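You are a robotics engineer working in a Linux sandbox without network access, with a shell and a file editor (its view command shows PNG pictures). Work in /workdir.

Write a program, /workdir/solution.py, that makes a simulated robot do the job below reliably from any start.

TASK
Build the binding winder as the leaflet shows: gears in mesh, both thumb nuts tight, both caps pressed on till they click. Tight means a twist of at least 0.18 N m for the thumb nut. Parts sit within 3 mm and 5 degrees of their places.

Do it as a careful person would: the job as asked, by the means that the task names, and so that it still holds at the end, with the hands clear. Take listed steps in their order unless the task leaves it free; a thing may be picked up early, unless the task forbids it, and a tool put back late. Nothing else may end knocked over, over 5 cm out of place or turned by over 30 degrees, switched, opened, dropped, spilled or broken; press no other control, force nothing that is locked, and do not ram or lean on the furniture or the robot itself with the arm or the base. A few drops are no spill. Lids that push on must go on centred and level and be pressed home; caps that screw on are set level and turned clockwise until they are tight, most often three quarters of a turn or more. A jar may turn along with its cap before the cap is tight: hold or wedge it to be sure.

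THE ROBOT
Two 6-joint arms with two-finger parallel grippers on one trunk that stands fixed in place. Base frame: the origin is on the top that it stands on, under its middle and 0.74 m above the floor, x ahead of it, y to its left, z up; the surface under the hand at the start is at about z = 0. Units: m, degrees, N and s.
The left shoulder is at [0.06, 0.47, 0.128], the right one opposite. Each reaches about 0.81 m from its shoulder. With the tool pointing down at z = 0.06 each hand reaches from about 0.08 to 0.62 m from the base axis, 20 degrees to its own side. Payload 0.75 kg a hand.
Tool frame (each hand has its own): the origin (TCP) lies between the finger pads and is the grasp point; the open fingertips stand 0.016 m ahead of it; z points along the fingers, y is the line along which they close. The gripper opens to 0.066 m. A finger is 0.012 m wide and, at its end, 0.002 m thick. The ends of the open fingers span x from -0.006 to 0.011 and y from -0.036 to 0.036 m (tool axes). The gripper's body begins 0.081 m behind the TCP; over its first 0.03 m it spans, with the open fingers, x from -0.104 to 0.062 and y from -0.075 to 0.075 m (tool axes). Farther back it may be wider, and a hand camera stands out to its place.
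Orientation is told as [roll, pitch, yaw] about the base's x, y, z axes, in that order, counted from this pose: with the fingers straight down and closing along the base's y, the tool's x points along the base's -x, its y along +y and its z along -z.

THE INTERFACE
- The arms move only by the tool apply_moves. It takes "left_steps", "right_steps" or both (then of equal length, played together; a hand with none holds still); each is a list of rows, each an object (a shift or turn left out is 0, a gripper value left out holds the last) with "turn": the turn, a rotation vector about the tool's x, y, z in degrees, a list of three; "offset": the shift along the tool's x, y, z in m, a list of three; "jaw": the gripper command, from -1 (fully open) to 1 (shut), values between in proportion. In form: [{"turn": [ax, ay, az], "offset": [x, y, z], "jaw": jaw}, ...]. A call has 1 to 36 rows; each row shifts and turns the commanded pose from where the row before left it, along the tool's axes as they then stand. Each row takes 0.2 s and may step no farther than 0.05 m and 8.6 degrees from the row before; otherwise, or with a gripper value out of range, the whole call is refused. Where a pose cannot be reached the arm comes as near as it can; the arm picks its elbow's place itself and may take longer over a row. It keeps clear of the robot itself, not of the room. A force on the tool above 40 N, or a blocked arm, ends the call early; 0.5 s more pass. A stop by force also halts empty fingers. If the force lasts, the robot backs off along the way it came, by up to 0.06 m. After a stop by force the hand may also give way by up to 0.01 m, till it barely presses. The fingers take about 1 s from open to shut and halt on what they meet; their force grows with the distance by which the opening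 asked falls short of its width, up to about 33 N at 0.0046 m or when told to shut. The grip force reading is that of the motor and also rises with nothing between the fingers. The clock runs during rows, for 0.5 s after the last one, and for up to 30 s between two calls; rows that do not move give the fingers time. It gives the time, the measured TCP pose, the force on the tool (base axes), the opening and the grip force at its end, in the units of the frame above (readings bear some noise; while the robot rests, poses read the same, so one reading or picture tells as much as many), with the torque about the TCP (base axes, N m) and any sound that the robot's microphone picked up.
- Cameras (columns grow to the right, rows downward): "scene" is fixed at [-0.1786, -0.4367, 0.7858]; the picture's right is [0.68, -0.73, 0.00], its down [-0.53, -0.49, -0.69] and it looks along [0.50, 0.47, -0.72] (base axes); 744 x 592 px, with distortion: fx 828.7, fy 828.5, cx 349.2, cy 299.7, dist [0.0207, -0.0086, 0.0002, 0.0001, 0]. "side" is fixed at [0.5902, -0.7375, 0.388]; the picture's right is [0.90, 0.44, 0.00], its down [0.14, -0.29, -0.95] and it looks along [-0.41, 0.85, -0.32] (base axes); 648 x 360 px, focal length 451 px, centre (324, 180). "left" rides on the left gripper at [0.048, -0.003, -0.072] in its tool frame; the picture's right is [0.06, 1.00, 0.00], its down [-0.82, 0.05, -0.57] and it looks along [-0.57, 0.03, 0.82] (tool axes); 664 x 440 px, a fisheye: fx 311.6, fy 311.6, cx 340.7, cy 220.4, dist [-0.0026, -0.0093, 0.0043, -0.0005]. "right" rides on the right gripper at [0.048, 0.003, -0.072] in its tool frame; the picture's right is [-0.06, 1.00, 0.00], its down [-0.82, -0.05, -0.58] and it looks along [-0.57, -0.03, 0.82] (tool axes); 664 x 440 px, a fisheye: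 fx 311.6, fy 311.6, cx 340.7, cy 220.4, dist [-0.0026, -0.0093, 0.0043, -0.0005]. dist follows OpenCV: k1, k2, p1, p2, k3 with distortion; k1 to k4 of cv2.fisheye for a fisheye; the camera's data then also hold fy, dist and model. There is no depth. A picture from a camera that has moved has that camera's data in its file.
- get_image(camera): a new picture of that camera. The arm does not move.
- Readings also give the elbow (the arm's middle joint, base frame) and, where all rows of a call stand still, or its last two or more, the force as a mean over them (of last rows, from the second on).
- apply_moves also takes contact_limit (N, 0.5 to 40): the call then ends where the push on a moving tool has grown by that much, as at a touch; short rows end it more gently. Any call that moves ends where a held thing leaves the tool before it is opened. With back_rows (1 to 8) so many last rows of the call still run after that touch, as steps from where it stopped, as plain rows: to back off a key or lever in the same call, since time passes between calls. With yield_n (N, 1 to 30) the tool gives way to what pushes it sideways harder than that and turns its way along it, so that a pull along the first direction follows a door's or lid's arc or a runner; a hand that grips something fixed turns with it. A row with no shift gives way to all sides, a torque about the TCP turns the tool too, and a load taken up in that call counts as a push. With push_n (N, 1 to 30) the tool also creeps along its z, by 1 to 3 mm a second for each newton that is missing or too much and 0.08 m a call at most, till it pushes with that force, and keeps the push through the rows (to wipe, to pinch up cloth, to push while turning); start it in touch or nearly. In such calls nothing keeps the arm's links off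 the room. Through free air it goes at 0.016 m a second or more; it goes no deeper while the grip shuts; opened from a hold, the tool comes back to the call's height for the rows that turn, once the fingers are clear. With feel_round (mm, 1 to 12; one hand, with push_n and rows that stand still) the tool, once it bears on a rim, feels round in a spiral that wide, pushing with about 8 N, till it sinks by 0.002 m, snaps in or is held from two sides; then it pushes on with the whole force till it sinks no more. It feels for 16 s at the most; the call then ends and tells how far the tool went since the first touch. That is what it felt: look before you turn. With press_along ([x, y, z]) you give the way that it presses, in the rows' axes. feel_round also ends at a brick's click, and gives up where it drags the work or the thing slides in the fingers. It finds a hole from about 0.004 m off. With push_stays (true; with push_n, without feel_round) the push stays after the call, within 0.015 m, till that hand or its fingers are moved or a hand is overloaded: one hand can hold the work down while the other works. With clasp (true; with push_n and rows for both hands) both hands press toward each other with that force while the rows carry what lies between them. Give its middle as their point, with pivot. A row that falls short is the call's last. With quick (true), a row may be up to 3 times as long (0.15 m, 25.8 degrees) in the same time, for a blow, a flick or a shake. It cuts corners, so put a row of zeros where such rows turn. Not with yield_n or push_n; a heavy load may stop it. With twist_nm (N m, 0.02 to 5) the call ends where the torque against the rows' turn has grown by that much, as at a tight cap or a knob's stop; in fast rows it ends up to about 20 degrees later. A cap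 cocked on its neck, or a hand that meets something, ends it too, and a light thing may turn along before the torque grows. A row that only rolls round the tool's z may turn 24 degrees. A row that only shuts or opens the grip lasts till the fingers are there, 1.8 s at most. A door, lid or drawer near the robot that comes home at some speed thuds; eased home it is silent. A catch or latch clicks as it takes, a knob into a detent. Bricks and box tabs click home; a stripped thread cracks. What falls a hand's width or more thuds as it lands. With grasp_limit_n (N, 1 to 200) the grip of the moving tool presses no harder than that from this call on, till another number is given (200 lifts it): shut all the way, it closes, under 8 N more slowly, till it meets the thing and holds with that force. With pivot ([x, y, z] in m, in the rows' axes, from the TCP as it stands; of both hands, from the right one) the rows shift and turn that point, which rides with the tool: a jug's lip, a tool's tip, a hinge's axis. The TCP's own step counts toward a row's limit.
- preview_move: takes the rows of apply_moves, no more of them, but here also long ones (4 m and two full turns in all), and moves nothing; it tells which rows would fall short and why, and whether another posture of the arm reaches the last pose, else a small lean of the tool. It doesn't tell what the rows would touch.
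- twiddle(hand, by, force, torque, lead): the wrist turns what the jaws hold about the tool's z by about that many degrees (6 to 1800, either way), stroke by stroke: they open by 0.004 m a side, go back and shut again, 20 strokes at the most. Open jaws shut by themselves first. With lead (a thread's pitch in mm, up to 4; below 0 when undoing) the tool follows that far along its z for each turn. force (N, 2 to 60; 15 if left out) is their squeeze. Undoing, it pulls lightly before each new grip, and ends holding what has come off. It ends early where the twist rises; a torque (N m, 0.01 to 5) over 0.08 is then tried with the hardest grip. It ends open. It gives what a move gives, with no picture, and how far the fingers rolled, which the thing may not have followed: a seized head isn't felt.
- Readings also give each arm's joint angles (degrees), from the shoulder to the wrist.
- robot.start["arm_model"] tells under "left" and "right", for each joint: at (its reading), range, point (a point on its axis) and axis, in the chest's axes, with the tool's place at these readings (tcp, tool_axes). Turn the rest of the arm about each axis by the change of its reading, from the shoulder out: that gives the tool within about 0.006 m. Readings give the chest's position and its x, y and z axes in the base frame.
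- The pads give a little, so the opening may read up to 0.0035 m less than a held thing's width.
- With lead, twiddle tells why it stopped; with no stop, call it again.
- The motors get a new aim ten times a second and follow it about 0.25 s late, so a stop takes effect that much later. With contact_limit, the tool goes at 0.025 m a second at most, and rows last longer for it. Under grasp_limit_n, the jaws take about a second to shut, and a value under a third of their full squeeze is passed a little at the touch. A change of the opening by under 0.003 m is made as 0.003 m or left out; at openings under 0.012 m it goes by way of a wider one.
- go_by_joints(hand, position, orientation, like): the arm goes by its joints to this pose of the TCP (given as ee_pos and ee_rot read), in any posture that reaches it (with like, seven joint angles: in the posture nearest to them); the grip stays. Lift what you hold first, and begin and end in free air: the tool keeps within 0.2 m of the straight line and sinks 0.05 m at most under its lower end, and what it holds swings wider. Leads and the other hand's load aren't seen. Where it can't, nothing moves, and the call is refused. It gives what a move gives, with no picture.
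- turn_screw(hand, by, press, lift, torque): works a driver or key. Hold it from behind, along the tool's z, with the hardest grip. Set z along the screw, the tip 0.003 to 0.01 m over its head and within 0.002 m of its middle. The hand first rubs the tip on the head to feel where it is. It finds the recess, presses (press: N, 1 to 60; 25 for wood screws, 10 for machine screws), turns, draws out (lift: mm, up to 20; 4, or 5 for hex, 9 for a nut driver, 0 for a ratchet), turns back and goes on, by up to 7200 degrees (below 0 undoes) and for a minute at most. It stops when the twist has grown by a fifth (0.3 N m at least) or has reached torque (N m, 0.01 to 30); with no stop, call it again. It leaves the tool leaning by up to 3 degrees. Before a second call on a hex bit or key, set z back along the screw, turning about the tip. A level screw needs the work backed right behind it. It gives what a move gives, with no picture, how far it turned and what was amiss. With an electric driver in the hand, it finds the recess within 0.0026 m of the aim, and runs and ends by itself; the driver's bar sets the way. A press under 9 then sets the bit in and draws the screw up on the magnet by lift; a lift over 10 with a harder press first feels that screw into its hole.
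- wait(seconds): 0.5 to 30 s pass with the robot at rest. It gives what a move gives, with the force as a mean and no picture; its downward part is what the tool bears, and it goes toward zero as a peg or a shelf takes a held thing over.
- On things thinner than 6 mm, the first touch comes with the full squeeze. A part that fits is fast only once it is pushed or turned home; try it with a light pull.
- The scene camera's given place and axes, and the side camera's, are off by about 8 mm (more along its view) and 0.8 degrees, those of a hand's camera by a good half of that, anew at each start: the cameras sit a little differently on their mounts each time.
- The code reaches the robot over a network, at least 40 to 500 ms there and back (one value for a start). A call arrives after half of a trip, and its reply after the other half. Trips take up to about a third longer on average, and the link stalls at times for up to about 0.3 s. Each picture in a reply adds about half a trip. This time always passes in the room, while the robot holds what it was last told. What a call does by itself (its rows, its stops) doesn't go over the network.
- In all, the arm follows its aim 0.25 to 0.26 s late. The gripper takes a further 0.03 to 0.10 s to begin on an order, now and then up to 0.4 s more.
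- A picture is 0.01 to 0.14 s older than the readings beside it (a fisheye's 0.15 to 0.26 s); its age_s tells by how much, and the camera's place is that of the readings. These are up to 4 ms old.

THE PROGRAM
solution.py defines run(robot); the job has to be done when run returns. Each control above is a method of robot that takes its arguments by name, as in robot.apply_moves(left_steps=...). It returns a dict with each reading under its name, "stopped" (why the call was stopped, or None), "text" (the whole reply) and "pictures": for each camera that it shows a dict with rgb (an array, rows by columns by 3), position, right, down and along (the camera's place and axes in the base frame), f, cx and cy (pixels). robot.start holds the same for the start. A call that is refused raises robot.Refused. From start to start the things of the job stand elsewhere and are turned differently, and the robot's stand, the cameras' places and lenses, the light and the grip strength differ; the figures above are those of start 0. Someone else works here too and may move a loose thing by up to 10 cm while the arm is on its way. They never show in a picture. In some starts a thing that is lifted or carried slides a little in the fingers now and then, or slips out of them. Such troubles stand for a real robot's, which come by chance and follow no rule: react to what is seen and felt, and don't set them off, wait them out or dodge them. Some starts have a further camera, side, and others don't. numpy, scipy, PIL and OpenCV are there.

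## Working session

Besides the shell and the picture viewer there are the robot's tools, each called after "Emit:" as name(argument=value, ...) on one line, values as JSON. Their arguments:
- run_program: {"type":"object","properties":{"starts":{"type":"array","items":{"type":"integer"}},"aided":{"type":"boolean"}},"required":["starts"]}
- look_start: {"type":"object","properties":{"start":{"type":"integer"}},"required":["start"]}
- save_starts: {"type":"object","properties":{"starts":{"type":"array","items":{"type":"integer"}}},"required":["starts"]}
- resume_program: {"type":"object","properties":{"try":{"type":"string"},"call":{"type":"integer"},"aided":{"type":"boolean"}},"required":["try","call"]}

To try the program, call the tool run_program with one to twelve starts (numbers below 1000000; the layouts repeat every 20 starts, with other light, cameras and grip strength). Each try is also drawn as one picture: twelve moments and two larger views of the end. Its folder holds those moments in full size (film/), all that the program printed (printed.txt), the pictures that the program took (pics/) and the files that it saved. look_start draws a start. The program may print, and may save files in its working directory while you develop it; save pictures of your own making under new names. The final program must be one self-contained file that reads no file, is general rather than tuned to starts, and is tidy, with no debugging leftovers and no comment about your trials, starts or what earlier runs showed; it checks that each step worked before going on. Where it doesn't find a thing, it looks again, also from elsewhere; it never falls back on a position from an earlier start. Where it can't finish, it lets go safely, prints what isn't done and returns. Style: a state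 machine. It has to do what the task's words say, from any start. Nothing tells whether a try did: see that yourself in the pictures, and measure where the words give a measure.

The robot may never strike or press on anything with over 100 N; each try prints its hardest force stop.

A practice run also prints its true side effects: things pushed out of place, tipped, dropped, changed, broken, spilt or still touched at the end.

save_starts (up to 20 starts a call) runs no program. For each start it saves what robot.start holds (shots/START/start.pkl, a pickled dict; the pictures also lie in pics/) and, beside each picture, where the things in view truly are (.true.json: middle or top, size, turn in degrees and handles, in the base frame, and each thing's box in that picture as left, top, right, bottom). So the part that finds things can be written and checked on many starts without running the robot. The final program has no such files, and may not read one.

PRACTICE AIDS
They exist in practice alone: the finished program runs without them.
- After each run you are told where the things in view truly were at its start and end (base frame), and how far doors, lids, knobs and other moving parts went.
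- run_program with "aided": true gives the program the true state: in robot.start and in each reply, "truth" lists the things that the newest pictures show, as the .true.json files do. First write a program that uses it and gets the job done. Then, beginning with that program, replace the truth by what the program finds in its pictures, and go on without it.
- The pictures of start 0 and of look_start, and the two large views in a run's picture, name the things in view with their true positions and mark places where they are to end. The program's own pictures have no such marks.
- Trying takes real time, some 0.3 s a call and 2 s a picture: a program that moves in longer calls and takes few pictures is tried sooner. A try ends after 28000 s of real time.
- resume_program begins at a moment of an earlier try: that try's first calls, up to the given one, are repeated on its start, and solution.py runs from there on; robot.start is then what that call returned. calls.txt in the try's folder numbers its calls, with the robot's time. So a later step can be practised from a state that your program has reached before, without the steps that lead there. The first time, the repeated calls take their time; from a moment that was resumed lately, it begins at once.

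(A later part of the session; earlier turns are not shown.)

```bash
cd /workdir; cat src/55_arm.py src/60_scene.py src/65_kit.py
```

```text
# ---------------------------------------------------------------- arms

class Arm:
    """Moves one arm by true poses, leading each joint's aim by as much as friction holds that joint back."""
    LEAD = np.array([0.12, 0.75, 0.4, 0.15, 0.15, 0.15]) * DEG
    SLACK = np.array([0.01, 0.02, 0.02, 0.04, 0.04, 0.1]) * DEG
    SHOULDER, WRIST = [1], [3, 4, 5]

    def __init__(self, robot, side):
        start = robot.start
        self.robot, self.side = robot, side
        self.chain = Chain(start["arm_model"][side], frame(start["chest axes"], start["chest position"]))
        self.calibration = Calibration(self.chain)
        self.roll_sign = np.sign(self.chain.axes[5] @ self.chain.tool[:3, 2])
        self.shut = self.clicked = False
        self.note(start)
        self.aim, self.aim_known = self.q, True
        self.sag = np.array([0, -0.2, 0, 0, 0, 0]) * DEG
        self.mount = self.told_mount = inv(self.read) @ View(start["pictures"][side]).pose
        self.pictures, self.cast = 1, np.ones(3, np.float32)
        self.load = None

    def note(self, reply):
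        rot = Rotation.from_euler("xyz", reply[f"{self.side}_ee_rot"], degrees=True).as_matrix()
        self.read = pose(rot @ FINGERS_DOWN, reply[f"{self.side}_ee_pos"])
        self.q = self.chain.inverse(self.read)
        self.gap = reply[f"{self.side}_finger_gap"]
        self.twist = -self.read[:3, 2] @ reply[f"{self.side}_torque"]
        self.clicked |= any(sound in str(reply.get("heard")) for sound in ("snap", "click"))
        self.reply = reply  # say(
        if reply.get("heard"): say("HEARD", reply["heard"])

    def forget_aim(self):
        """After a stop, or a call that steers by itself, the aim lies somewhere near the readings."""
        self.aim, self.aim_known = self.q + self.sag, False

    @property
    def tool(self):
        return self.calibration.tool(self.q)

    pose = tool

    def room(self, poses):
        """How far the joints stay from their ends, the arm from being stretched, and the elbow from swinging out
        beyond the arm's foot, where a wall may be; an angle, below zero where the arm may not go."""
        q = self.calibration.joints(poses)
        shoulder, elbow = self.chain.points[1:3]
        swung = apply(self.chain.links(q + self.calibration.x[:6])[1], elbow)
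        inboard = (abs(shoulder[1]) + 15 * MM - np.abs(swung[..., 1])) / (100 * MM)
        return np.nan_to_num(np.min([self.chain.room(q) - 3 * DEG, q[..., 2] - 27 * DEG, inboard], 0), nan=-1.0)

    def rows(self, aims):
        """The rows that take the aim through these joint angles."""
        commands = self.chain.forward(np.vstack([self.aim, aims]))
        rows = []
        for a, b in zip(commands, commands[1:]):
            size = nudge_of(inv(a) @ b)
            pieces = between(a, b, np.linspace(0, 1, 2 + int(max(norm(size[:3]) / (8.4 * DEG), norm(size[3:]) / 0.049))))
            rows += [{"turn": (x[:3] / DEG).tolist(), "offset": x[3:].tolist()}
                     for x in nudge_of(inv(pieces[:-1]) @ pieces[1:])]
        return rows

    def allowed(self, poses):
        """Whether the robot would take this path without meeting itself."""
        rows = self.rows(self.calibration.joints(poses[np.linspace(0, len(poses) - 1, 8).astype(int)]))
        steps = nudge(np.array([np.r_[np.multiply(row["turn"], DEG), row["offset"]] for row in rows]))
        steps = nudge_of(np.array([np.linalg.multi_dot([np.eye(4), *group])
                                   for group in np.array_split(steps, min(len(steps), 30))]))
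        rows = [{"turn": (x[:3] / DEG).tolist(), "offset": x[3:].tolist()} for x in steps]
        return not any("fall short" in key for key in self.robot.preview_move(**{f"{self.side}_steps": rows}))

    def play(self, rows, **limits):
        """Plays rows; gives the reason if they were stopped."""
        for first in range(0, len(rows), 36):
            reply = self.robot.apply_moves(**{f"{self.side}_steps": rows[first:first + 36]}, **limits)
            self.note(reply)
            stopped = reply["stopped"] or next((key for key in reply if "out of reach" in key), None)
            if stopped:
                self.forget_aim()
                return stopped
        return None

    def follow(self, path, gap=None, free=True):
        """Goes through joint angles, a row for each. Moves through free air teach it how the joints sag."""
        q, aim, way, aims = self.q, self.aim, np.zeros(6), []
        for target in path:
            moving = np.abs(target - q) > self.SLACK
            way = np.where(moving, np.sign(target - q), way)
            aim = np.where(moving, target + self.sag + way * self.LEAD, aim)
            q = np.where(moving, target, q)
            aims.append(aim)
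        rows = self.rows(aims)
        if gap is not None:
            rows[0]["jaw"], self.shut = self.jaw(gap), gap == 0
        stopped = self.play(rows + [{}])
        if stopped:
            raise Stopped(f"the {self.side} hand was stopped: {stopped}")
        self.aim = aim
        surprise = free * (way != 0) * (q - self.q)
        if self.aim_known:
            self.sag = self.sag + 0.5 * np.clip(surprise, -DEG, DEG)
        else:
            self.aim, self.aim_known = aim - surprise, bool(free and way[:3].all())

    @staticmethod
    def line(a, b, pace):
        """Poses on the straight way from a to b, easing in and out."""
        size = nudge_of(inv(a) @ b)
        return between(a, b, eased(max(norm(size[:3]) / (6.5 * DEG), norm(size[3:]) / pace)))

    def sweep(self, a, b):
        """Like a line, but the hand turns the way round that its joints allow."""
        ends = self.calibration.joints(np.array([a, b]))
        if np.isnan(ends).any():
            return np.array([a, b])
        swing = max(np.abs(ends[1] - ends[0]).max(), norm(turn_of(a[:3, :3].T @ b[:3, :3])))
        share = eased(max(swing / (6.5 * DEG), norm((b - a)[:3, 3]) / (30 * MM)))[:, None]
        turned = self.calibration.tool(ends[0] + share * (ends[1] - ends[0]))
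        return pose(turned[:, :3, :3], a[:3, 3] + share * (b - a)[:3, 3])

    def swing(self, a, b):
        """The way from a to b on which the joints turn evenly."""
        ends = self.calibration.joints(np.array([a, b]))
        if np.isnan(ends).any():
            return np.array([a, b])
        share = eased(max(np.abs(ends[1] - ends[0]).max() / (5 * DEG), norm((b - a)[:3, 3]) / (25 * MM)))[:, None]
        return self.calibration.tool(ends[0] + share * (ends[1] - ends[0]))

    def raised(self, poses, level):
        """These poses, each lifted towards a level as far as the arm can go."""
        rises = np.maximum(level - poses[:, 2, 3], 0)[:, None] * np.linspace(0, 1, 13)
        steps = shift(rises[..., None] * UP) @ poses[:, None]
        able = np.cumprod(self.room(steps)[:, 1:] > -DEG, 1)
        return steps[np.arange(len(poses)), able.sum(1)]

    def go(self, poses, **how):
        if self.room(poses).min() < -2.5 * DEG:
            raise Trouble(f"the {self.side} hand cannot reach that far")
        self.follow(self.calibration.joints(poses), **how)

    def move(self, goal, pace=15 * MM, **how):
        self.go(self.line(self.tool, goal, pace), **how)

    def slopes(self, point):
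        """How a point that rides with the tool shifts, and how the tool's yaw turns, for each joint."""
        varied = self.calibration.tool(self.q + 1e-5 * np.eye(6))
        shifts = apply(varied, point) - apply(self.tool, point)
        return np.c_[shifts, turn_of(varied[:, :3, :3] @ self.tool[:3, :3].T)[:, 2]].T / 1e-5

    def trim(self, joints, change, rows=3, **how):
        """Moves a few joints while friction keeps the others where they are."""
        step = np.zeros(6)
        step[joints] = change
        self.follow(self.q + step * np.linspace(0, 1, rows + 1)[1:, None], **how)

    def sink(self, point, depth, **how):
        """Lowers a point by the shoulder alone, which keeps it on a known line."""
        self.trim(self.SHOULDER, -depth / self.slopes(point)[2, self.SHOULDER], rows=5, **how)

    def sinking_way(self, point):
        way = self.slopes(point)[:3, self.SHOULDER[0]]
        return -way / way[2]

    def settle(self, tool, point=FINGERTIP, sideways=0.5 * MM, upward=1.2 * MM, twist=0.6 * DEG, tries=7):
        """Corrects until a point that rides with the tool has come to its place; the last bit by the wrist."""
        for _ in range(tries):
            miss = apply(tool, point) - apply(self.tool, point)
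            askew = turn_of(tool[:3, :3] @ self.tool[:3, :3].T)
            if norm(askew[:2]) > 1.3 * DEG or norm(miss[:2]) > 3 * MM or abs(miss[2]) > 4 * MM:
                self.move(tool, pace=2 * MM)
            elif abs(miss[2]) > upward:
                self.sink(point, -miss[2])
            elif norm(miss[:2]) > sideways or abs(askew[2]) > twist:
                slopes = self.slopes(point)[np.ix_([0, 1, 3], self.WRIST)]
                self.trim(self.WRIST, np.linalg.solve(slopes, np.r_[miss[:2], askew[2]]))
            else:
                break

    @property
    def rolled(self):
        return self.roll_sign * self.aim[5]

    def roll(self, angle, step, **limits):
        """Turns the last joint alone, clockwise seen from behind. Gives the reason if it was stopped."""
        count = int(abs(angle) / step + 0.999) or 1
        stopped = self.play([{"turn": [0, 0, angle / count / DEG]}] * count + [{}], **limits)
        if not stopped:
            self.aim = self.aim + np.eye(6)[5] * self.roll_sign * angle
        return stopped

    @staticmethod
    def jaw(gap):
        return float(np.clip(1 - 2 * gap / WIDE_OPEN, -1, 1))

    def grip(self, gap):
        self.shut = gap == 0
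        self.play([{"jaw": self.jaw(gap)}, {}])

    def holds(self):
        return self.shut and self.gap > 2.5 * MM

    def pause(self):
        self.note(self.robot.wait(seconds=0.5))

    def picture(self):
        """A picture of the hand's camera, with the pose that the calibration expects and the fingers masked."""
        view = View(self.robot.get_image(camera=self.side)["pictures"][self.side])
        self.pictures += 1
        drift = nudge_of(inv(self.told_mount) @ inv(self.read) @ view.pose)
        if norm(drift[3:]) < 1.2 * MM:
            self.told_mount = self.told_mount @ nudge(drift / self.pictures)
        self.q = self.chain.inverse(view.pose @ inv(self.told_mount))
        view.pose, view.cast = self.tool @ self.mount, self.cast
        hidden = np.zeros(view.clear.shape, np.uint8)
        for outline in both_fingers(FINGER_OUTLINE, self.gap):
            points = np.linspace(outline, np.roll(outline, -1, 0), 8, axis=1).reshape(-1, 3)
            cv2.fillPoly(hidden, [np.int32(view.project(apply(inv(self.mount), points)))], 1)
        view.free = view.clear & (cv2.dilate(hidden, np.ones((5, 5), np.uint8)) == 0)
        return view

    def find_mount(self, picture):
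        """Measures how the camera sits on the hand from where it sees the open fingers."""
        view, edges, told = View(picture), finger_edges(self.gap), inv(self.told_mount)
        guesses = shift(lattice(span(10, 1.25), span(10, 1.25), span(18, 2)) * MM) @ told
        guess = guesses[np.argmax(view.match(edges[::2], guesses, 3))]
        fit = Fit([(view, np.eye(4), lambda eye: edges)], guess, stiffness(0.5, 4), centre=told)
        self.mount = inv(fit.pose)
        return fit.share > 0.5


# ---------------------------------------------------------------- what stands where

class Thing:
    """Something with a known shape. Its pose is kept in the frame of what carries it: a hand, the base or the world."""

    def __init__(self, name, solid, lookalikes=(), telltale=None):
        """At the turns in `lookalikes` it looks the same but for the solid `telltale`."""
        self.name, self.solid = name, solid
        self.lookalikes, self.telltale = lookalikes, telltale
        self.carrier = self.local = self.last_seen = None

    @property
    def pose(self):
        return self.carrier.pose @ self.local if self.carrier else self.local

    def put(self, T, carrier=None):
        self.carrier, self.local = carrier, inv(carrier.pose) @ T if carrier else T

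    def forget(self):
        if self.pose is not None:
            self.last_seen = self.pose
        self.carrier = self.local = None

    def edges(self, eye):
        T = self.pose
        return self.solid.edges(apply(inv(T), eye)).moved(T)


def blobs(mask, least):
    """The outlines of a mask's patches, the largest first."""
    outlines = cv2.findContours(np.uint8(mask), cv2.RETR_EXTERNAL, cv2.CHAIN_APPROX_NONE)[0]
    return [outline[:, 0] for outline in sorted(outlines, key=cv2.contourArea, reverse=True)
            if cv2.contourArea(outline) >= least]


class Scene:
    def __init__(self, parts=()):
        self.board, self.base = Thing("board", BOARD), Thing("base", BASE, (0, np.pi), Solid(*BASE.prisms[3:5]))
        self.leaflet, self.sticks = Thing("leaflet", LEAFLET), Thing("sticks", STICKS)
        self.things = [self.base, self.sticks, *parts]
        self.random = np.random.default_rng(0)
        self.mapped = self.base_seen = self.base_lost = False

    def known(self, *but):
        return [thing for thing in self.things if thing.pose is not None and thing not in but]

    def clearance(self, points, *but):
        """How far the nearest of these points stays from the table, the robot's trunk and all that is known."""
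        points = points.reshape(-1, 3)
        nearest = min(points[:, 2].min(), norm(points[:, :2]).min() - TRUNK_RADIUS)
        for thing in [self.board, *self.known(*but)] + [self.leaflet] * (self.leaflet not in but):
            local = apply(inv(thing.pose), points)
            near = (norm(local[:, :2]) < thing.solid.reach + nearest) & (local[:, 2] < thing.solid.height + nearest)
            if near.any():
                nearest = min(nearest, thing.solid.distance(local[near]).min())
        return nearest

    def unhidden(self, points, eye, *but):
        seen = np.ones(len(points), bool)
        for thing in self.known(*but):
            back = inv(thing.pose)
            seen &= ~thing.solid.hides(apply(back, points), apply(back, eye))
        return seen

    def outlines(self, eye):
        edges = Edges.join([self.base.edges(eye), self.board.edges(eye)])
        return edges[self.unhidden(edges.points, eye)]

    def board_marks(self, eye):
        grid = GRID.moved(self.board.pose)
        edges = Edges.join([self.board.edges(eye), grid[norm(grid.points - eye) < 1.5 * eye[2] + 0.06]])
        return edges[self.unhidden(edges.points, eye)]

    def in_sight(self, thing, T, feature=None):
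        """A source of the edges, in its own frame, that a thing or one of its features would show at this pose."""
        def source(eye):
            edges = (feature or thing.solid).edges(eye)
            return edges[self.unhidden(apply(T, edges.points), apply(T, eye), thing)]
        return source

    def spot_base(self, view):
        """The base's pose as this view alone would have it, found by its colour and size."""
        red, green, blue = np.moveaxis(view.rgb, 2, 0)
        for outline in blobs(view.free & (green > 1.2 * red + 4) & (green > 0.9 * blue), 2000)[:3]:
            middle, sides, angle = cv2.minAreaRect(np.float32(view.on_level(outline, 25 * MM)[:, :2]))
            if not (0.22 < max(sides) < 0.36 and 0.07 < min(sides) < 0.14):
                continue
            yaw = angle * DEG + np.pi / 2 * (sides[0] > sides[1])
            fits = [Fit([(view, view.pose, BASE.edges)], upright((*middle, BOARD.height), yaw + flip),
                        stiffness(5, 30), (20, 10, 5, 2)) for flip in (0, np.pi)]
            fit = max(fits, key=lambda fit: fit.share)
            if fit.share > 0.55 and fit.count > 120:
                return fit.pose
        return None

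    def spot_board(self, view):
        """Takes the world's frame from a first view of the base and of the board under it."""
        spotted = self.spot_base(view)
        if spotted is None:
            return False
        self.base.put(upright((*spotted[:2, 3], BOARD.height), yaw_of(spotted)))
        view.pose = self.base.pose @ inv(spotted) @ view.pose
        around = upright((*spotted[:2, 3], 0), wrap(yaw_of(spotted), np.pi))
        offsets = lattice(span(110, 4), span(230, 4), (0,)) * MM
        guesses = around @ shift(offsets[np.argsort(norm(offsets))])
        rims = BOARD.edges(apply(inv(around), view.pose[:3, 3]))
        for index in np.argsort(-view.match(rims, inv(view.pose) @ guesses, 2.5))[:12:2]:
            self.board.put(guesses[index])
            fit = Fit([(view, view.pose, self.board.edges)], np.eye(4), stiffness((1, 1, 3), 10), (12, 6, 3))
            fit = Fit([(view, view.pose, self.board_marks)], fit.pose, stiffness(1, 10), (3, 2))
            if self.convincing(fit):
                found = fit.pose @ self.board.pose
                self.board.put(upright((*found[:2, 3], 0), yaw_of(found)))
                return True
        self.base.forget()
        self.board.forget()
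        return False

    def complete(self, arms, views):
        """Moves the world's frame to the robot's foot, and closes off the space behind the board for the leaflet."""
        foot = np.mean([arm.calibration.x[6:12] for arm in arms], 0)
        change = inv(upright((foot[3], foot[4], 0), foot[2]))
        for arm in arms:
            arm.calibration.rebase(change)
        for view in views:
            view.pose = change @ view.pose
        for thing in (self.board, self.base):
            thing.put(change @ thing.pose)
        self.leaflet.put(self.board.pose @ shift(X * (BOARD.prisms[0].half[0] + 13 * MM)) @ spin(Y, -LEAFLET_SLOPE))
        self.mapped = True

    def orient(self, arm, view):
        """Corrects the view's pose by the board, and lets the arm learn from it."""
        if self.board.pose is None and not self.spot_board(view):
            return False
        carry = adjoint(arm.tool)
        doubt = carry @ arm.calibration.doubt(arm.q) @ carry.T
        for guess, reaches, covariance in self.guesses(view, doubt):
            prior = np.linalg.inv(covariance)
            start = Fit([(view, np.eye(4), self.outlines)], guess, prior, reaches).pose if reaches else guess
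            fit = Fit([(view, np.eye(4), self.board_marks)], start, prior, (4, 2), centre=guess)
            if self.convincing(fit):
                view.pose, view.oriented = inv(fit.pose), True
                tool = view.pose @ inv(arm.mount)
                carry = adjoint(inv(tool))
                seen = fit.information - prior + stiffness(10, 100)
                arm.calibration.learn(arm.q, tool, 2 * carry @ np.linalg.inv(seen) @ carry.T)
                arm.calibration.pin(arm.q, tool)
                grey = np.median(view.sample(view.rgb, view.pixels(fit.edges.points)), 0)
                arm.cast = view.cast = grey / grey[1]
                return True
        return False

    def guesses(self, view, doubt):
        """Poses of the world in the camera's frame to start from, how far to search, and how unsure they are."""
        expected = inv(view.pose)
        draws = expected @ nudge(self.random.multivariate_normal(np.zeros(6), doubt, 400))
        blur = np.std(view.project(apply(draws, view.on_level(view.centre, BOARD.height))), 0).max()
        if blur < 3:
            yield expected, (), doubt
        if blur < 12:
            yield expected, (12, 6), doubt
        spotted = self.spot_base(view)
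        if spotted is not None:
            flip = spin(UP, np.pi * (spotted[:3, 0] @ self.base.pose[:3, 0] < 0))
            yield expected @ spotted @ flip @ inv(self.base.pose), (8, 4), np.linalg.inv(stiffness(3, 20))
        edges = self.outlines(view.pose[:3, 3])
        edges = edges[view.within(view.free, view.pixels(edges.points))]
        if len(edges) > 20:
            draws[0] = expected
            for index in np.argsort(-view.match(edges, draws, 4))[:3]:
                yield draws[index], (16, 8, 4), 2 * doubt

    def convincing(self, fit):
        """Whether the grid's lines were found in both directions."""
        lines = fit.edges.kind == Edges.LINE
        lengthwise = np.abs(fit.edges.along @ self.board.pose[:3, 1]) > 0.7
        return all(fit.hits[chosen].sum() > 0.25 * chosen.sum() + 8 for chosen in (lines & lengthwise, lines & ~lengthwise))

    def track_base(self, view):
        """Keeps the base's place up to date, for it slides when it is pushed."""
        base = self.base.pose

        def source(eye):
            eye = apply(base, eye)
            groups = [(thing, thing.edges(eye)) for thing in self.things if self.base in (thing, thing.carrier)]
            return Edges.join([edges[self.unhidden(edges.points, eye, thing)] for thing, edges in groups]).moved(inv(base))
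        prior = stiffness((0.01, 0.01, 0.4), (0.8, 0.8, 0.01))
        fits = [Fit([(view, view.pose, source)], base, prior / slack, reaches) for slack, reaches in ((1, (4, 2)), (9, (14, 7, 3, 2)))]
        fit = fits[int(fits[1].share > fits[0].share + 0.05)]
        found = fit.pose if fit.share > 0.5 and fit.count > 40 else None
        if found is None and fit.count > 100 and fit.share < 0.35 and self.mapped:
            self.base_lost = True
        if found is None and self.base_lost:
            found = self.spot_base(view)
        self.base_seen = found is not None
        if self.base_seen:
            self.base.put(upright((*found[:2, 3], BOARD.height), yaw_of(base) + wrap(yaw_of(found) - yaw_of(base), np.pi)))
            self.base_lost = False
        say("  base %.2f" % fit.share, fit.count, nudge_of(inv(base) @ self.base.pose)[2:5] / spreads(1, 1)[2:5], view.oriented) if self.mapped and (fit.share < 0.65 or not view.oriented or norm((base - self.base.pose)[:3, 3]) > 0.5 * MM) else 0


# ---------------------------------------------------------------- the parts and where they belong

class Part(Thing):
    """A piece of the kit; its dimensions are given in mm.

    paint, mark: its colour, and the circle that it is spotted by (y, z, radius, radius of the paint)
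    seat: its place along and above the base
    width, tips: how wide it is where the fingers take it, and how high their tips then are
    gates: the heights above the seat at which it has to slip over something
    mate: the gear that it meshes with or sits on"""
    trial_yaws = near_yaws = (0,)
    grasp_yaws = np.arange(0, 360, 15)
    leans = (0, 15, -15, 25, -25, 35, -35)
    pinch = FINGERTIP
    aim, twist, sway = 0.5 * MM, 3 * DEG, 0.4
    raised = (0,)
    rest, push, needs_fastening = 0.0, 7 * MM, False

    def __init__(self, name, solid, paint, mark, seat, width, tips, gates, mate=None):
        super().__init__(name, solid)
        self.paint, self.mark, self.mark_radii = paint, np.array([0, *mark[:2]]) * MM, np.array(mark[2:]) * MM
        self.seat = np.array([0, *seat]) * MM
        self.width, self.tips, self.gates = width * MM, tips * MM, np.array(gates) * MM
        self.mate = mate
        self.fastened = self.done = False

    def yaws(self, base):
        """The yaws, counted from the base's, at which it fits."""
        return np.arange(0, 360, 15) * DEG

    def seats(self, base):
        return base.pose @ upright(self.seat, self.yaws(base))

    def nearest_seat(self, base):
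        seats = self.seats(base)
        return seats[np.argmin(np.abs(yaw_of(inv(seats) @ self.pose)))]

    def height(self, base):
        return self.pose[2, 3] - base.pose[2, 3] - self.seat[2]

    def stops(self):
        """The heights above its seat at which it can come to rest on its pin."""
        return {0.0, abs(self.rest), *self.gates}

    def over_seat(self, base):
        return norm(apply(inv(base.pose), self.pose[:3, 3])[:2] - self.seat[:2]) < 3 * MM

    def grasps(self, leans):
        """Poses of the tool in the part's frame, and how far each leans."""
        yaw, lean = lattice(self.grasp_yaws, leans).T * DEG
        height = self.tips + 5.5 * MM * np.abs(np.sin(lean))
        return upright(height[:, None] * UP, yaw) @ spin(Y, lean) @ pose(FINGERS_DOWN) @ shift(-self.pinch), lean

    def opening(self):
        return min(self.width + 14 * MM, WIDE_OPEN)

    def headroom(self):
        """How far above the grasp the open fingers are clear of it."""
        return max(self.solid.height - self.tips + 12 * MM, 45 * MM)

    def offsets(self, gate):
        """Where to aim, try after try, when it catches at a gate."""
        return [np.eye(4)] * 2 + [upright(apply(spin(UP, 2.4 * k), X * (0.7 + 0.12 * k) * MM)) for k in range(8)]

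    def corners(self):
        """Points round its foot."""
        return np.vstack([prism.points[::3] + UP * prism.z0 for prism in self.solid.prisms if not prism.hole])


class Gear(Part):
    twist, sway = 0.6 * DEG, 2

    def __init__(self, *args, **kw):
        super().__init__(*args, **kw)
        self.pitch = self.solid.prisms[0].pitch
        self.trial_yaws = self.near_yaws = self.pitch * np.array([0, 1, -1]) / 3
        if isinstance(self.solid.prisms[2], Block):
            self.lookalikes, self.telltale = np.arange(0, 89 * DEG, self.pitch), Solid(*self.solid.prisms[2:4])

    def yaws(self, base):
        if self.mate is None:
            return np.arange(4) * np.pi / 2
        ahead = wrap(yaw_of(inv(base.pose) @ self.mate.pose) - np.pi / 2, self.mate.pitch) / self.mate.pitch
        return -np.pi / 2 + self.pitch * (np.arange(round(2 * np.pi / self.pitch)) + 0.5 - ahead)

    def offsets(self, gate):
        return spin(UP, self.pitch * np.array([0, 0, 1, -1, 2, -2, 3, -3, 4]) / 8) if gate else super().offsets(gate)


class Plate(Part):
    trial_yaws = np.arange(0, 360, 3) * DEG
    grasp_yaws = (90, 270)
    leans = (0, 10, -10, 20, -20)
    twist, sway = 0.2 * DEG, 2
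    raised = (12 * MM, 0)

    def __init__(self, *args):
        super().__init__(*args)
        self.lookalikes, self.telltale = (0, np.pi), Solid(PLATE.prisms[3])

    def yaws(self, base):
        return np.zeros(1)


class Nut(Part):
    LEAD = 1 * MM
    pinch = FINGERTIP - 2 * MM * X
    rest, push, needs_fastening = 5.8 * MM, 4 * MM, True


class Reel(Part):
    trial_yaws = np.arange(-45, 45, 10) * DEG
    twist, sway = 0.8 * DEG, 2

    def yaws(self, base):
        return yaw_of(inv(base.pose) @ self.mate.pose) + np.arange(4) * np.pi / 2


class Crank(Reel):
    trial_yaws = np.arange(0, 360, 8) * DEG
    grasp_yaws = np.r_[span(45, 15), 180 + span(45, 15)]

    def yaws(self, base):
        yaws = super().yaws(base)
        return yaws[[np.argmin(np.sin(yaws))]]


class Cap(Part):
    aim = 0.3 * MM
    rest, push, needs_fastening = -2 * MM, 11 * MM, True


def kit():
    """The parts in the leaflet's order."""
    large = Gear("large gear", LARGE_GEAR, "red", (0, 10, 35.5, 26), (-51.5, 18), 19.6, 13.5, (22.2,))
    middle = Gear("middle gear", MIDDLE_GEAR, "white", (0, 10, 23.5, 16), (9, 18), 20, 13, (28.2, 10), large)
    small = Gear("small gear", SMALL_GEAR, "yellow", (0, 10, 17.5, 12), (51.5, 18), 19.6, 13.5, (22.2, 10), middle)
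    return [large, middle, small,
            Plate("bridge plate", PLATE, "white", (51.5, 8.2, 10.8, 15), (0, 40.1), 40, 0.5, (18,)),
            *(Nut("thumb nut", NUT, "yellow", (0, 15.5, 12.9, 8), (y, 48.3), 25.9, 4, (9.8,)) for y in STUDS),
            Reel("reel", REEL, "white", (0, 23.7, 28, 18), (51.5, 49.3), 56.1, 15, (24,), small),
            Crank("crank", CRANK, "black", (0, 13.4, 12.8, 9.5), (-51.5, 49.5), 25.7, 3.5, (13.8,), large),
            Cap("crank cap", CRANK_CAP, "black", (0, 12.8, 9.3, 5), (-51.5, 63.3), 18.6, 3.5, (6.9,), large),
            Cap("reel cap", REEL_CAP, "green", (0, 12.9, 13.8, 8), (51.5, 73.3), 27.7, 3.5, (6.9,), small)]
```

```bash
cd /workdir; cat src/67_search.py src/70_plan.py
```

```text
# ---------------------------------------------------------------- finding the parts

class Finder:
    """Spots a part by a painted circle seen from above, then lays its whole shape on the pictures."""
    CELL = 2 * MM

    def __init__(self, scene):
        self.scene = scene

    def hints(self, part, view):
        """Scores and pixels of the likeliest places of the part's mark."""
        across, along = np.arange(-0.3, 0.24, self.CELL), span(0.52, self.CELL)
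        cells = np.stack(np.broadcast_arrays(across[:, None], along, part.mark[2] + part.raised[0] + 9 * MM), -1)
        places = apply(self.scene.board.pose, cells)
        pixels = view.pixels(places)
        sight = view.pose[:3, 3] - places
        seen = np.float32(view.within(view.free, pixels) & (unit(sight)[..., 2] > 0.5) & (norm(sight) < 0.45))
        edginess, paint = (view.sample(image, pixels) * seen for image in (view.edginess(), view.paint(part.paint)))

        def round_about(values, radius):
            steps = span(radius + 2 * self.CELL, self.CELL)
            ring = ramp(np.abs(np.hypot(steps[:, None], steps) - radius), self.CELL, 0)
            return cv2.filter2D(values, -1, np.float32(ring / ring.sum()))
        rim, inside = part.mark_radii
        score = round_about(edginess, rim) * round_about(paint, inside) * (1 - 0.8 * round_about(edginess, rim + 7 * MM))
        peaks = (score == cv2.dilate(score, np.ones((11, 11), np.uint8))) & (score > 0.08)
        peaks[peaks] = self.scene.unhidden(places[peaks] + UP * 4 * MM, view.pose[:3, 3], part, self.scene.base)
        return sorted(zip(score[peaks], map(tuple, pixels[peaks])), reverse=True)[:4]

    def supports(self, part, place):
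        """The planes that a part near this place may rest on: the board, the table, both at the board's rim,
        or a large flat thing."""
        board, half = self.scene.board.pose, BOARD.prisms[0].half
        local = apply(inv(board), place)[:2]
        side = np.argmax(np.abs(local) - half)
        beyond, out = abs(local[side]) - half[side], np.eye(3)[side] * np.sign(local[side])
        planes = [board @ shift(UP * (BOARD.height + rise)) for rise in part.raised if beyond < 20 * MM]
        if beyond > part.mark_radii[0] - 12 * MM:
            planes.append(board)
        if -20 * MM - part.solid.reach + part.mark_radii[0] < beyond < part.solid.reach + 12 * MM:
            rim = board @ shift(out * half[side] + UP * BOARD.height)
            planes += list(rim @ spin(np.cross(UP, out), np.array([10, 15, 20, 26, 32]) * DEG))
        for thing in self.scene.known(part):
            slab = thing.solid.prisms[0]
            if slab.reach > 0.1 and slab.outside(apply(inv(thing.pose), place)[:2]) < 20 * MM:
                planes.append(thing.pose @ shift(UP * slab.z1))
        base = self.scene.base.pose
        if norm(apply(inv(base), place)[:2] - part.seat[:2]) < 50 * MM:
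            planes += [base @ shift(UP * (part.seat[2] + height)) for height in part.stops()]
        return planes

    def settled(self, part, T):
        """The pose laid flat on the level support that it nearly rests on, if there is one."""
        for plane in self.supports(part, apply(T, part.mark)):
            if tilt_of(plane) < DEG and tilt_of(T) < 5 * DEG and abs(plane[2, 3] - T[2, 3]) < 1.5 * MM:
                return upright((*T[:2, 3], plane[2, 3]), yaw_of(T))
        return T

    def best_guess(self, part, view, starts, reach, ways=None):
        """The best of these poses, each shifted about along two ways, or else on its support."""
        offsets = lattice(span(reach, 1.5 * MM), span(reach, 1.5 * MM))
        offsets = shift(offsets[np.argsort(norm(offsets))] @ (starts[0, :3, :2] if ways is None else ways).T)
        blur = np.clip(round(0.6 * MM * view.focal[0] / norm((view.pose - starts[0])[:3, 3])), 1, 2)
        best, most = None, -np.inf
        for start in starts:
            edges = part.solid.edges(apply(inv(start), view.pose[:3, 3]))
            scores = view.match(edges, inv(view.pose) @ offsets @ start, blur)
            if scores.max() > most:
                best, most = offsets[np.argmax(scores)] @ start, scores.max()
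        return best

    def fit(self, part, views, guess, prior=None, reaches=(6, 3, 2)):
        """Fits the part to the views; notes how well its paint shows in the first, and how much of it does."""
        if prior is None:
            prior = stiffness((0.2, 0.2, 4), (4, 4, 0.3)) if tilt_of(guess) < 3 * DEG else stiffness(3, (4, 4, 1.5))
        source = self.scene.in_sight(part, guess)
        fit = Fit([(view, view.pose, source) for view in views], guess, prior, reaches)
        view = views[0]
        pixels = view.pixels(apply(fit.pose, part.mark + circle(part.mark_radii[1])))
        fit.paint = np.mean(view.sample(view.paint(part.paint), pixels[view.within(view.free, pixels)]).tolist() or 0)
        fit.shown = fit.count / len(part.solid.edges(apply(inv(fit.pose), view.pose[:3, 3])))
        fit.worth = fit.hits.sum() / (fit.count + 10) - 0.02 * (tilt_of(fit.pose) > 3 * DEG)
        return fit

    def examine(self, part, view, pixel):
        """Fits the part with its mark at this pixel, on each support."""
        for plane in self.supports(part, view.on_level(pixel, part.mark[2] + 9 * MM)):
            camera = inv(plane) @ view.pose
            ray = camera[:3, :3] @ view.rays(pixel)
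            mark = camera[:3, 3] + ray * (part.mark[2] - camera[2, 3]) / ray[2]
            starts = plane @ upright(mark, np.array(part.trial_yaws)) @ shift(-part.mark)
            yield self.fit(part, [view], self.best_guess(part, view, starts, 3 * MM))

    @staticmethod
    def showing(views, T):
        return [view for view in views
                if view.within(view.free, view.pixels(T[:3, 3])) and norm((view.pose - T)[:3, 3]) < 0.42]

    def vacant(self, part, T):
        """Whether the part would find room at this pose."""
        return self.scene.clearance(apply(T, circle(5 * MM, 4) + UP * 6 * MM), part, self.scene.leaflet) > 2 * MM

    def find(self, part, views):
        """Looks for a part in these views, and notes its pose if it is there."""
        hints = [(score, pixel, number) for number, view in enumerate(views) for score, pixel in self.hints(part, view)]
        found = []
        for _, pixel, number in sorted(hints, reverse=True)[:12]:
            view = views[number]
            fits = [fit for fit in self.examine(part, view, np.array(pixel))
                    if fit.share > 0.55 and fit.paint > 0.5 and fit.shown > 0.5 and self.vacant(part, fit.pose)]
            for fit in sorted(fits, key=lambda fit: -fit.worth)[:3]:
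                others = [other for other in self.showing(views, fit.pose) if other is not view]
                found.append(self.fit(part, [view] + others, fit.pose))
                say("  candidate", fit.pose[:3, 3] / MM, tilt_of(fit.pose) / DEG, "%.2f %.2f" % (fit.share, found[-1].worth), len(others))
            if sum(fit.worth > 0.65 for fit in found) > 2:
                break
        best = max(found, key=lambda fit: fit.worth, default=None)
        if best is None or best.worth < 0.5:
            return False
        part.put(self.settled(part, best.pose))
        self.vote(part, self.showing(views, best.pose))
        return True

    def follow(self, part, view, reach):
        """Refits a part that should lie within reach of where it was; tells whether it does."""
        starts = part.pose @ spin(UP, np.array(part.near_yaws))
        fit = max((self.fit(part, [view], guess) for guess in (part.pose, self.best_guess(part, view, starts, reach))),
                  key=lambda fit: fit.worth)
        say("follow %.2f %.1f" % (fit.share, fit.paint), fit.count, nudge_of(inv(part.pose) @ fit.pose) / spreads(1, 1))
        return self.accept(part, fit, part.carrier)

    @staticmethod
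    def accept(part, fit, carrier):
        believable = fit.worth > (0.52 if part.paint == "white" else 0.42) and fit.paint > 0.4
        if believable:
            part.put(fit.pose, carrier)
        return believable

    def follow_held(self, part, view):
        """Refits a part in the fingers, where it may have slid and swung."""
        hand, was = part.carrier.pose, part.pose
        firm, loose = stiffness((part.sway, part.sway, 3), (1.5, 1.5, 0.3)), stiffness(4, 3)
        fits = [self.fit(part, [view], was, firm, (5, 3, 2)), self.fit(part, [view], was, loose, (12, 6, 3, 2))]
        if max(fit.worth for fit in fits) < 0.6:
            swung = hand @ shift(FINGERTIP) @ spin(Y, span(24, 6) * DEG) @ shift(-FINGERTIP) @ part.local
            fits.append(self.fit(part, [view], self.best_guess(part, view, swung, 12 * MM, hand[:3, ::2][:, :2]), loose))
        fits[0].worth += 0.05
        fit = max(fits, key=lambda fit: fit.worth)
        say("held", *("%.2f" % f.worth for f in fits), "p%.1f" % fit.paint, nudge_of(inv(hand) @ fit.pose @ inv(part.local))[:3] / DEG, (inv(hand) @ fit.pose - part.local)[:3, 3] / MM)
        return self.accept(part, fit, part.carrier)

    def follow_seated(self, part, view):
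        """Refits a part on its pin, at each height at which it may have come to rest."""
        base = self.scene.base
        yaw = yaw_of(inv(base.pose) @ part.pose)
        starts = [base.pose @ upright(part.seat + UP * height, yaw) for height in part.stops()]
        fits = [self.fit(part, [view], start, stiffness((part.sway, part.sway, 4), (0.2, 0.2, 2))) for start in starts]
        fit = max(fits, key=lambda fit: fit.worth)
        say("on pin", *("%.2f" % f.worth for f in fits), "p%.1f" % fit.paint)
        return self.accept(part, fit, base) and part.over_seat(base)

    def follow_turn(self, part, view):
        """Keeps a seated part's yaw up to date, for the gears turn when they are touched."""
        if len(part.trial_yaws) > 1 and not isinstance(part, Plate) and norm((view.pose - part.pose)[:3, 3]) < 0.2:
            prior = stiffness((0.01, 0.01, 4), (0.3, 0.3, 0.01))
            fit = max((self.fit(part, [view], start, prior, (4, 2)) for start in part.pose @ spin(UP, np.array(part.near_yaws))),
                      key=lambda fit: fit.worth)
            if fit.worth > 0.5:
                say("  turned", part.name, yaw_of(inv(part.pose) @ fit.pose) / DEG, "%.2f" % fit.worth) if abs(yaw_of(inv(part.pose) @ fit.pose)) > 1.5 * DEG else 0
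                part.put(part.pose @ spin(UP, yaw_of(inv(part.pose) @ fit.pose)), part.carrier)

    def vote(self, thing, views):
        """Decides between turns that look alike but for one telltale feature."""
        if thing.telltale is None or not views:
            return
        poses, scores = thing.pose @ spin(UP, np.array(thing.lookalikes)), []
        for T in poses:
            sight = self.scene.in_sight(thing, T, thing.telltale)
            fit = Fit([(view, view.pose, sight) for view in views], T, stiffness(0.1, 0.1), (2,))
            scores.append(np.sum(fit.merit / (1 + (fit.miss / 0.7) ** 2)) / (fit.count + 5))
        say("vote", thing.name, np.array(scores) * 10)
        scores[0] += 0.02
        thing.put(poses[np.argmax(scores)], thing.carrier)


# ---------------------------------------------------------------- planning

class Move(typing.NamedTuple):
    """An arm, its tool's pose in the part's frame, and where the part is to go."""
    arm: Arm
    grasp: np.ndarray
    goal: np.ndarray
    to_seat: bool


class Planner:
    HOVER = 45 * MM

    def __init__(self, scene, arms):
        self.scene, self.arms = scene, arms
        self.shunned = []

    def effort(self, arm, tools):
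        """Grows as the arm comes to be stretched or twisted; endless where it cannot work or lift."""
        q = arm.calibration.joints(tools) / DEG
        cost = (np.maximum(55 - q[..., 2], 0) / 15) ** 2 + (q[..., 3] / 50) ** 2 + (q[..., 5] / 130) ** 2
        able = (arm.room(tools) > 2 * DEG) & (arm.room(shift(UP * self.HOVER) @ tools) > 0)
        for other, tool in self.shunned:
            if other is arm:
                offset = nudge_of(inv(tool) @ tools)
                able &= (norm(offset[..., :3]) > 22 * DEG) | (norm(offset[..., 3:]) > 20 * MM)
        return np.where(able, cost, np.inf)

    def crowding(self, part, place, grasp):
        """Grows as the open hand comes near other things when it takes or leaves the part at this place."""
        hand = apply(place @ grasp, hand_points(part.opening()))
        free = [self.scene.clearance(hand + place[:3, 2] * up * MM, part) for up in (3, 12, 25, 45)]
        if min(free) < 1.5 * MM:
            return np.inf
        return (max(12 * MM - min(free[1:]), 0) / (4 * MM)) ** 2 + 30 * (min(free) < 4.2 * MM)

    def best_goal(self, arm, part, grasp, goals, bound=np.inf):
        """The goal that is easiest with this grasp, and its cost, if that is below the bound."""
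        best, efforts = None, 2 * self.effort(arm, goals @ grasp)
        for choice in np.argsort(efforts):
            if efforts[choice] >= bound:
                break
            cost = efforts[choice] + self.crowding(part, goals[choice], grasp)
            if cost < bound:
                best, bound = goals[choice], cost
        return best, bound

    def leg(self, part, start, goals, to_seat):
        """The easiest way to take the part from one place to one of the goals with a single grasp."""
        grasps, leans = part.grasps(part.leans)
        best, least = None, np.inf
        for arm in self.arms:
            takings = (leans / (15 * DEG)) ** 2 + self.effort(arm, start @ grasps)
            hopes = takings + 2 * self.effort(arm, goals @ grasps[:, None]).min(1)
            for index in np.argsort(hopes):
                if hopes[index] >= least:
                    break
                taking = takings[index] + self.crowding(part, start, grasps[index])
                if taking < least:
                    goal, cost = self.best_goal(arm, part, grasps[index], goals, least - taking)
                    if goal is not None:
                        best, least = Move(arm, grasps[index], goal, to_seat), taking + cost
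        return best, least

    def spots(self, part, nearness):
        """Upright poses at free places on the board, the nearest places first."""
        places = apply(self.scene.board.pose, lattice(span(120, 15), span(330, 30), (12,)) * MM)
        ring = circle(part.solid.reach + 12 * MM)
        outline = np.vstack([ring, ring / 2, np.zeros(3)]) + UP * 11 * MM
        for place in places[np.argsort(nearness(places))]:
            if self.scene.clearance(outline + place, part) > 10 * MM:
                yield upright(place, np.arange(12) * np.pi / 6)

    def route(self, part):
        """The next move: straight to the seat where that is easy, else to a spot where it can be taken anew."""
        def reach_of_both(places):
            return np.max([norm((places - arm.chain.points[1])[:, :2]) for arm in self.arms], 0)
        seats = part.seats(self.scene.base)
        best, least = self.leg(part, part.pose, seats, True)
        if least < 10:
            return best
        for spot in itertools.islice(self.spots(part, reach_of_both), 0, 18, 3):
            first, cost = self.leg(part, part.pose, spot, False)
            if first and cost + 5 < least:
                cost += 5 + self.leg(part, first.goal, seats, True)[1]
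                if cost < least:
                    best, least = first, cost
        if best is None:
            raise Trouble(f"found no way to bring the {part.name} to its place")
        return best

    def nearby_spot(self, arm):
        """A free place where the arm can put down what it holds."""
        part = arm.load
        for spot in itertools.islice(self.spots(part, lambda places: norm(places - part.pose[:3, 3])), 60):
            goal = self.best_goal(arm, part, inv(part.local), spot, 8)[0]
            if goal is not None:
                return goal
        raise Trouble(f"found no place to put the {part.name} down")

    def from_above(self, part):
        """The arm and the grasp that best work on a seated part with the fingers straight down."""
        grasps = part.grasps((0,))[0]
        seat = self.scene.base.pose @ shift(part.seat)
        costs = np.array([self.effort(arm, seat @ grasps) for arm in self.arms])
        if np.isinf(costs.min()):
            raise Trouble(f"cannot get at the {part.name} from above")
        arm, index = np.unravel_index(np.argmin(costs), costs.shape)
        return self.arms[arm], seat @ grasps[index]

    def way(self, arm, goal, gap):
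        """Tool poses up, across and down to a goal. A load goes as low as is safe, an empty hand above all parts."""
        start, load = arm.tool, arm.load
        points = hand_points(gap)
        lowest = min(start[2, 3], goal[2, 3])
        if load:
            points = np.vstack([points, apply(load.local, load.corners())])
        elif norm((goal - start)[:2, 3]) > 40 * MM:
            lowest = max(lowest, 0.11)
        paths = [np.concatenate([[start], across]) for across in (arm.sweep(start, goal), arm.swing(start, goal))]
        for margin, level, path in itertools.product((14 * MM, 6 * MM), np.arange(lowest, 0.26, 12 * MM), paths):
            path = arm.raised(path, level)
            dense = np.linspace(apply(path[:-1], points), apply(path[1:], points), 3)
            if arm.room(path).min() > -2 * DEG and self.scene.clearance(dense, load) > margin:
                return np.concatenate([arm.line(start, path[0], 15 * MM), path[1:], arm.line(path[-1], goal, 15 * MM)])
        raise Trouble(f"found no free way for the {arm.side} hand")

    def permitted(self, arm, part, tool):
        """Whether the arm can come down to this pose; if not, it is shunned from now on."""
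        try:
            hover = shift(UP * self.HOVER) @ tool
            if arm.allowed(np.concatenate([self.way(arm, hover, part.opening()), arm.line(hover, tool, 5 * MM)])):
                return True
        except Trouble as trouble:
            say("  shunned:", trouble)
        self.shunned.append((arm, tool))
        return False
```

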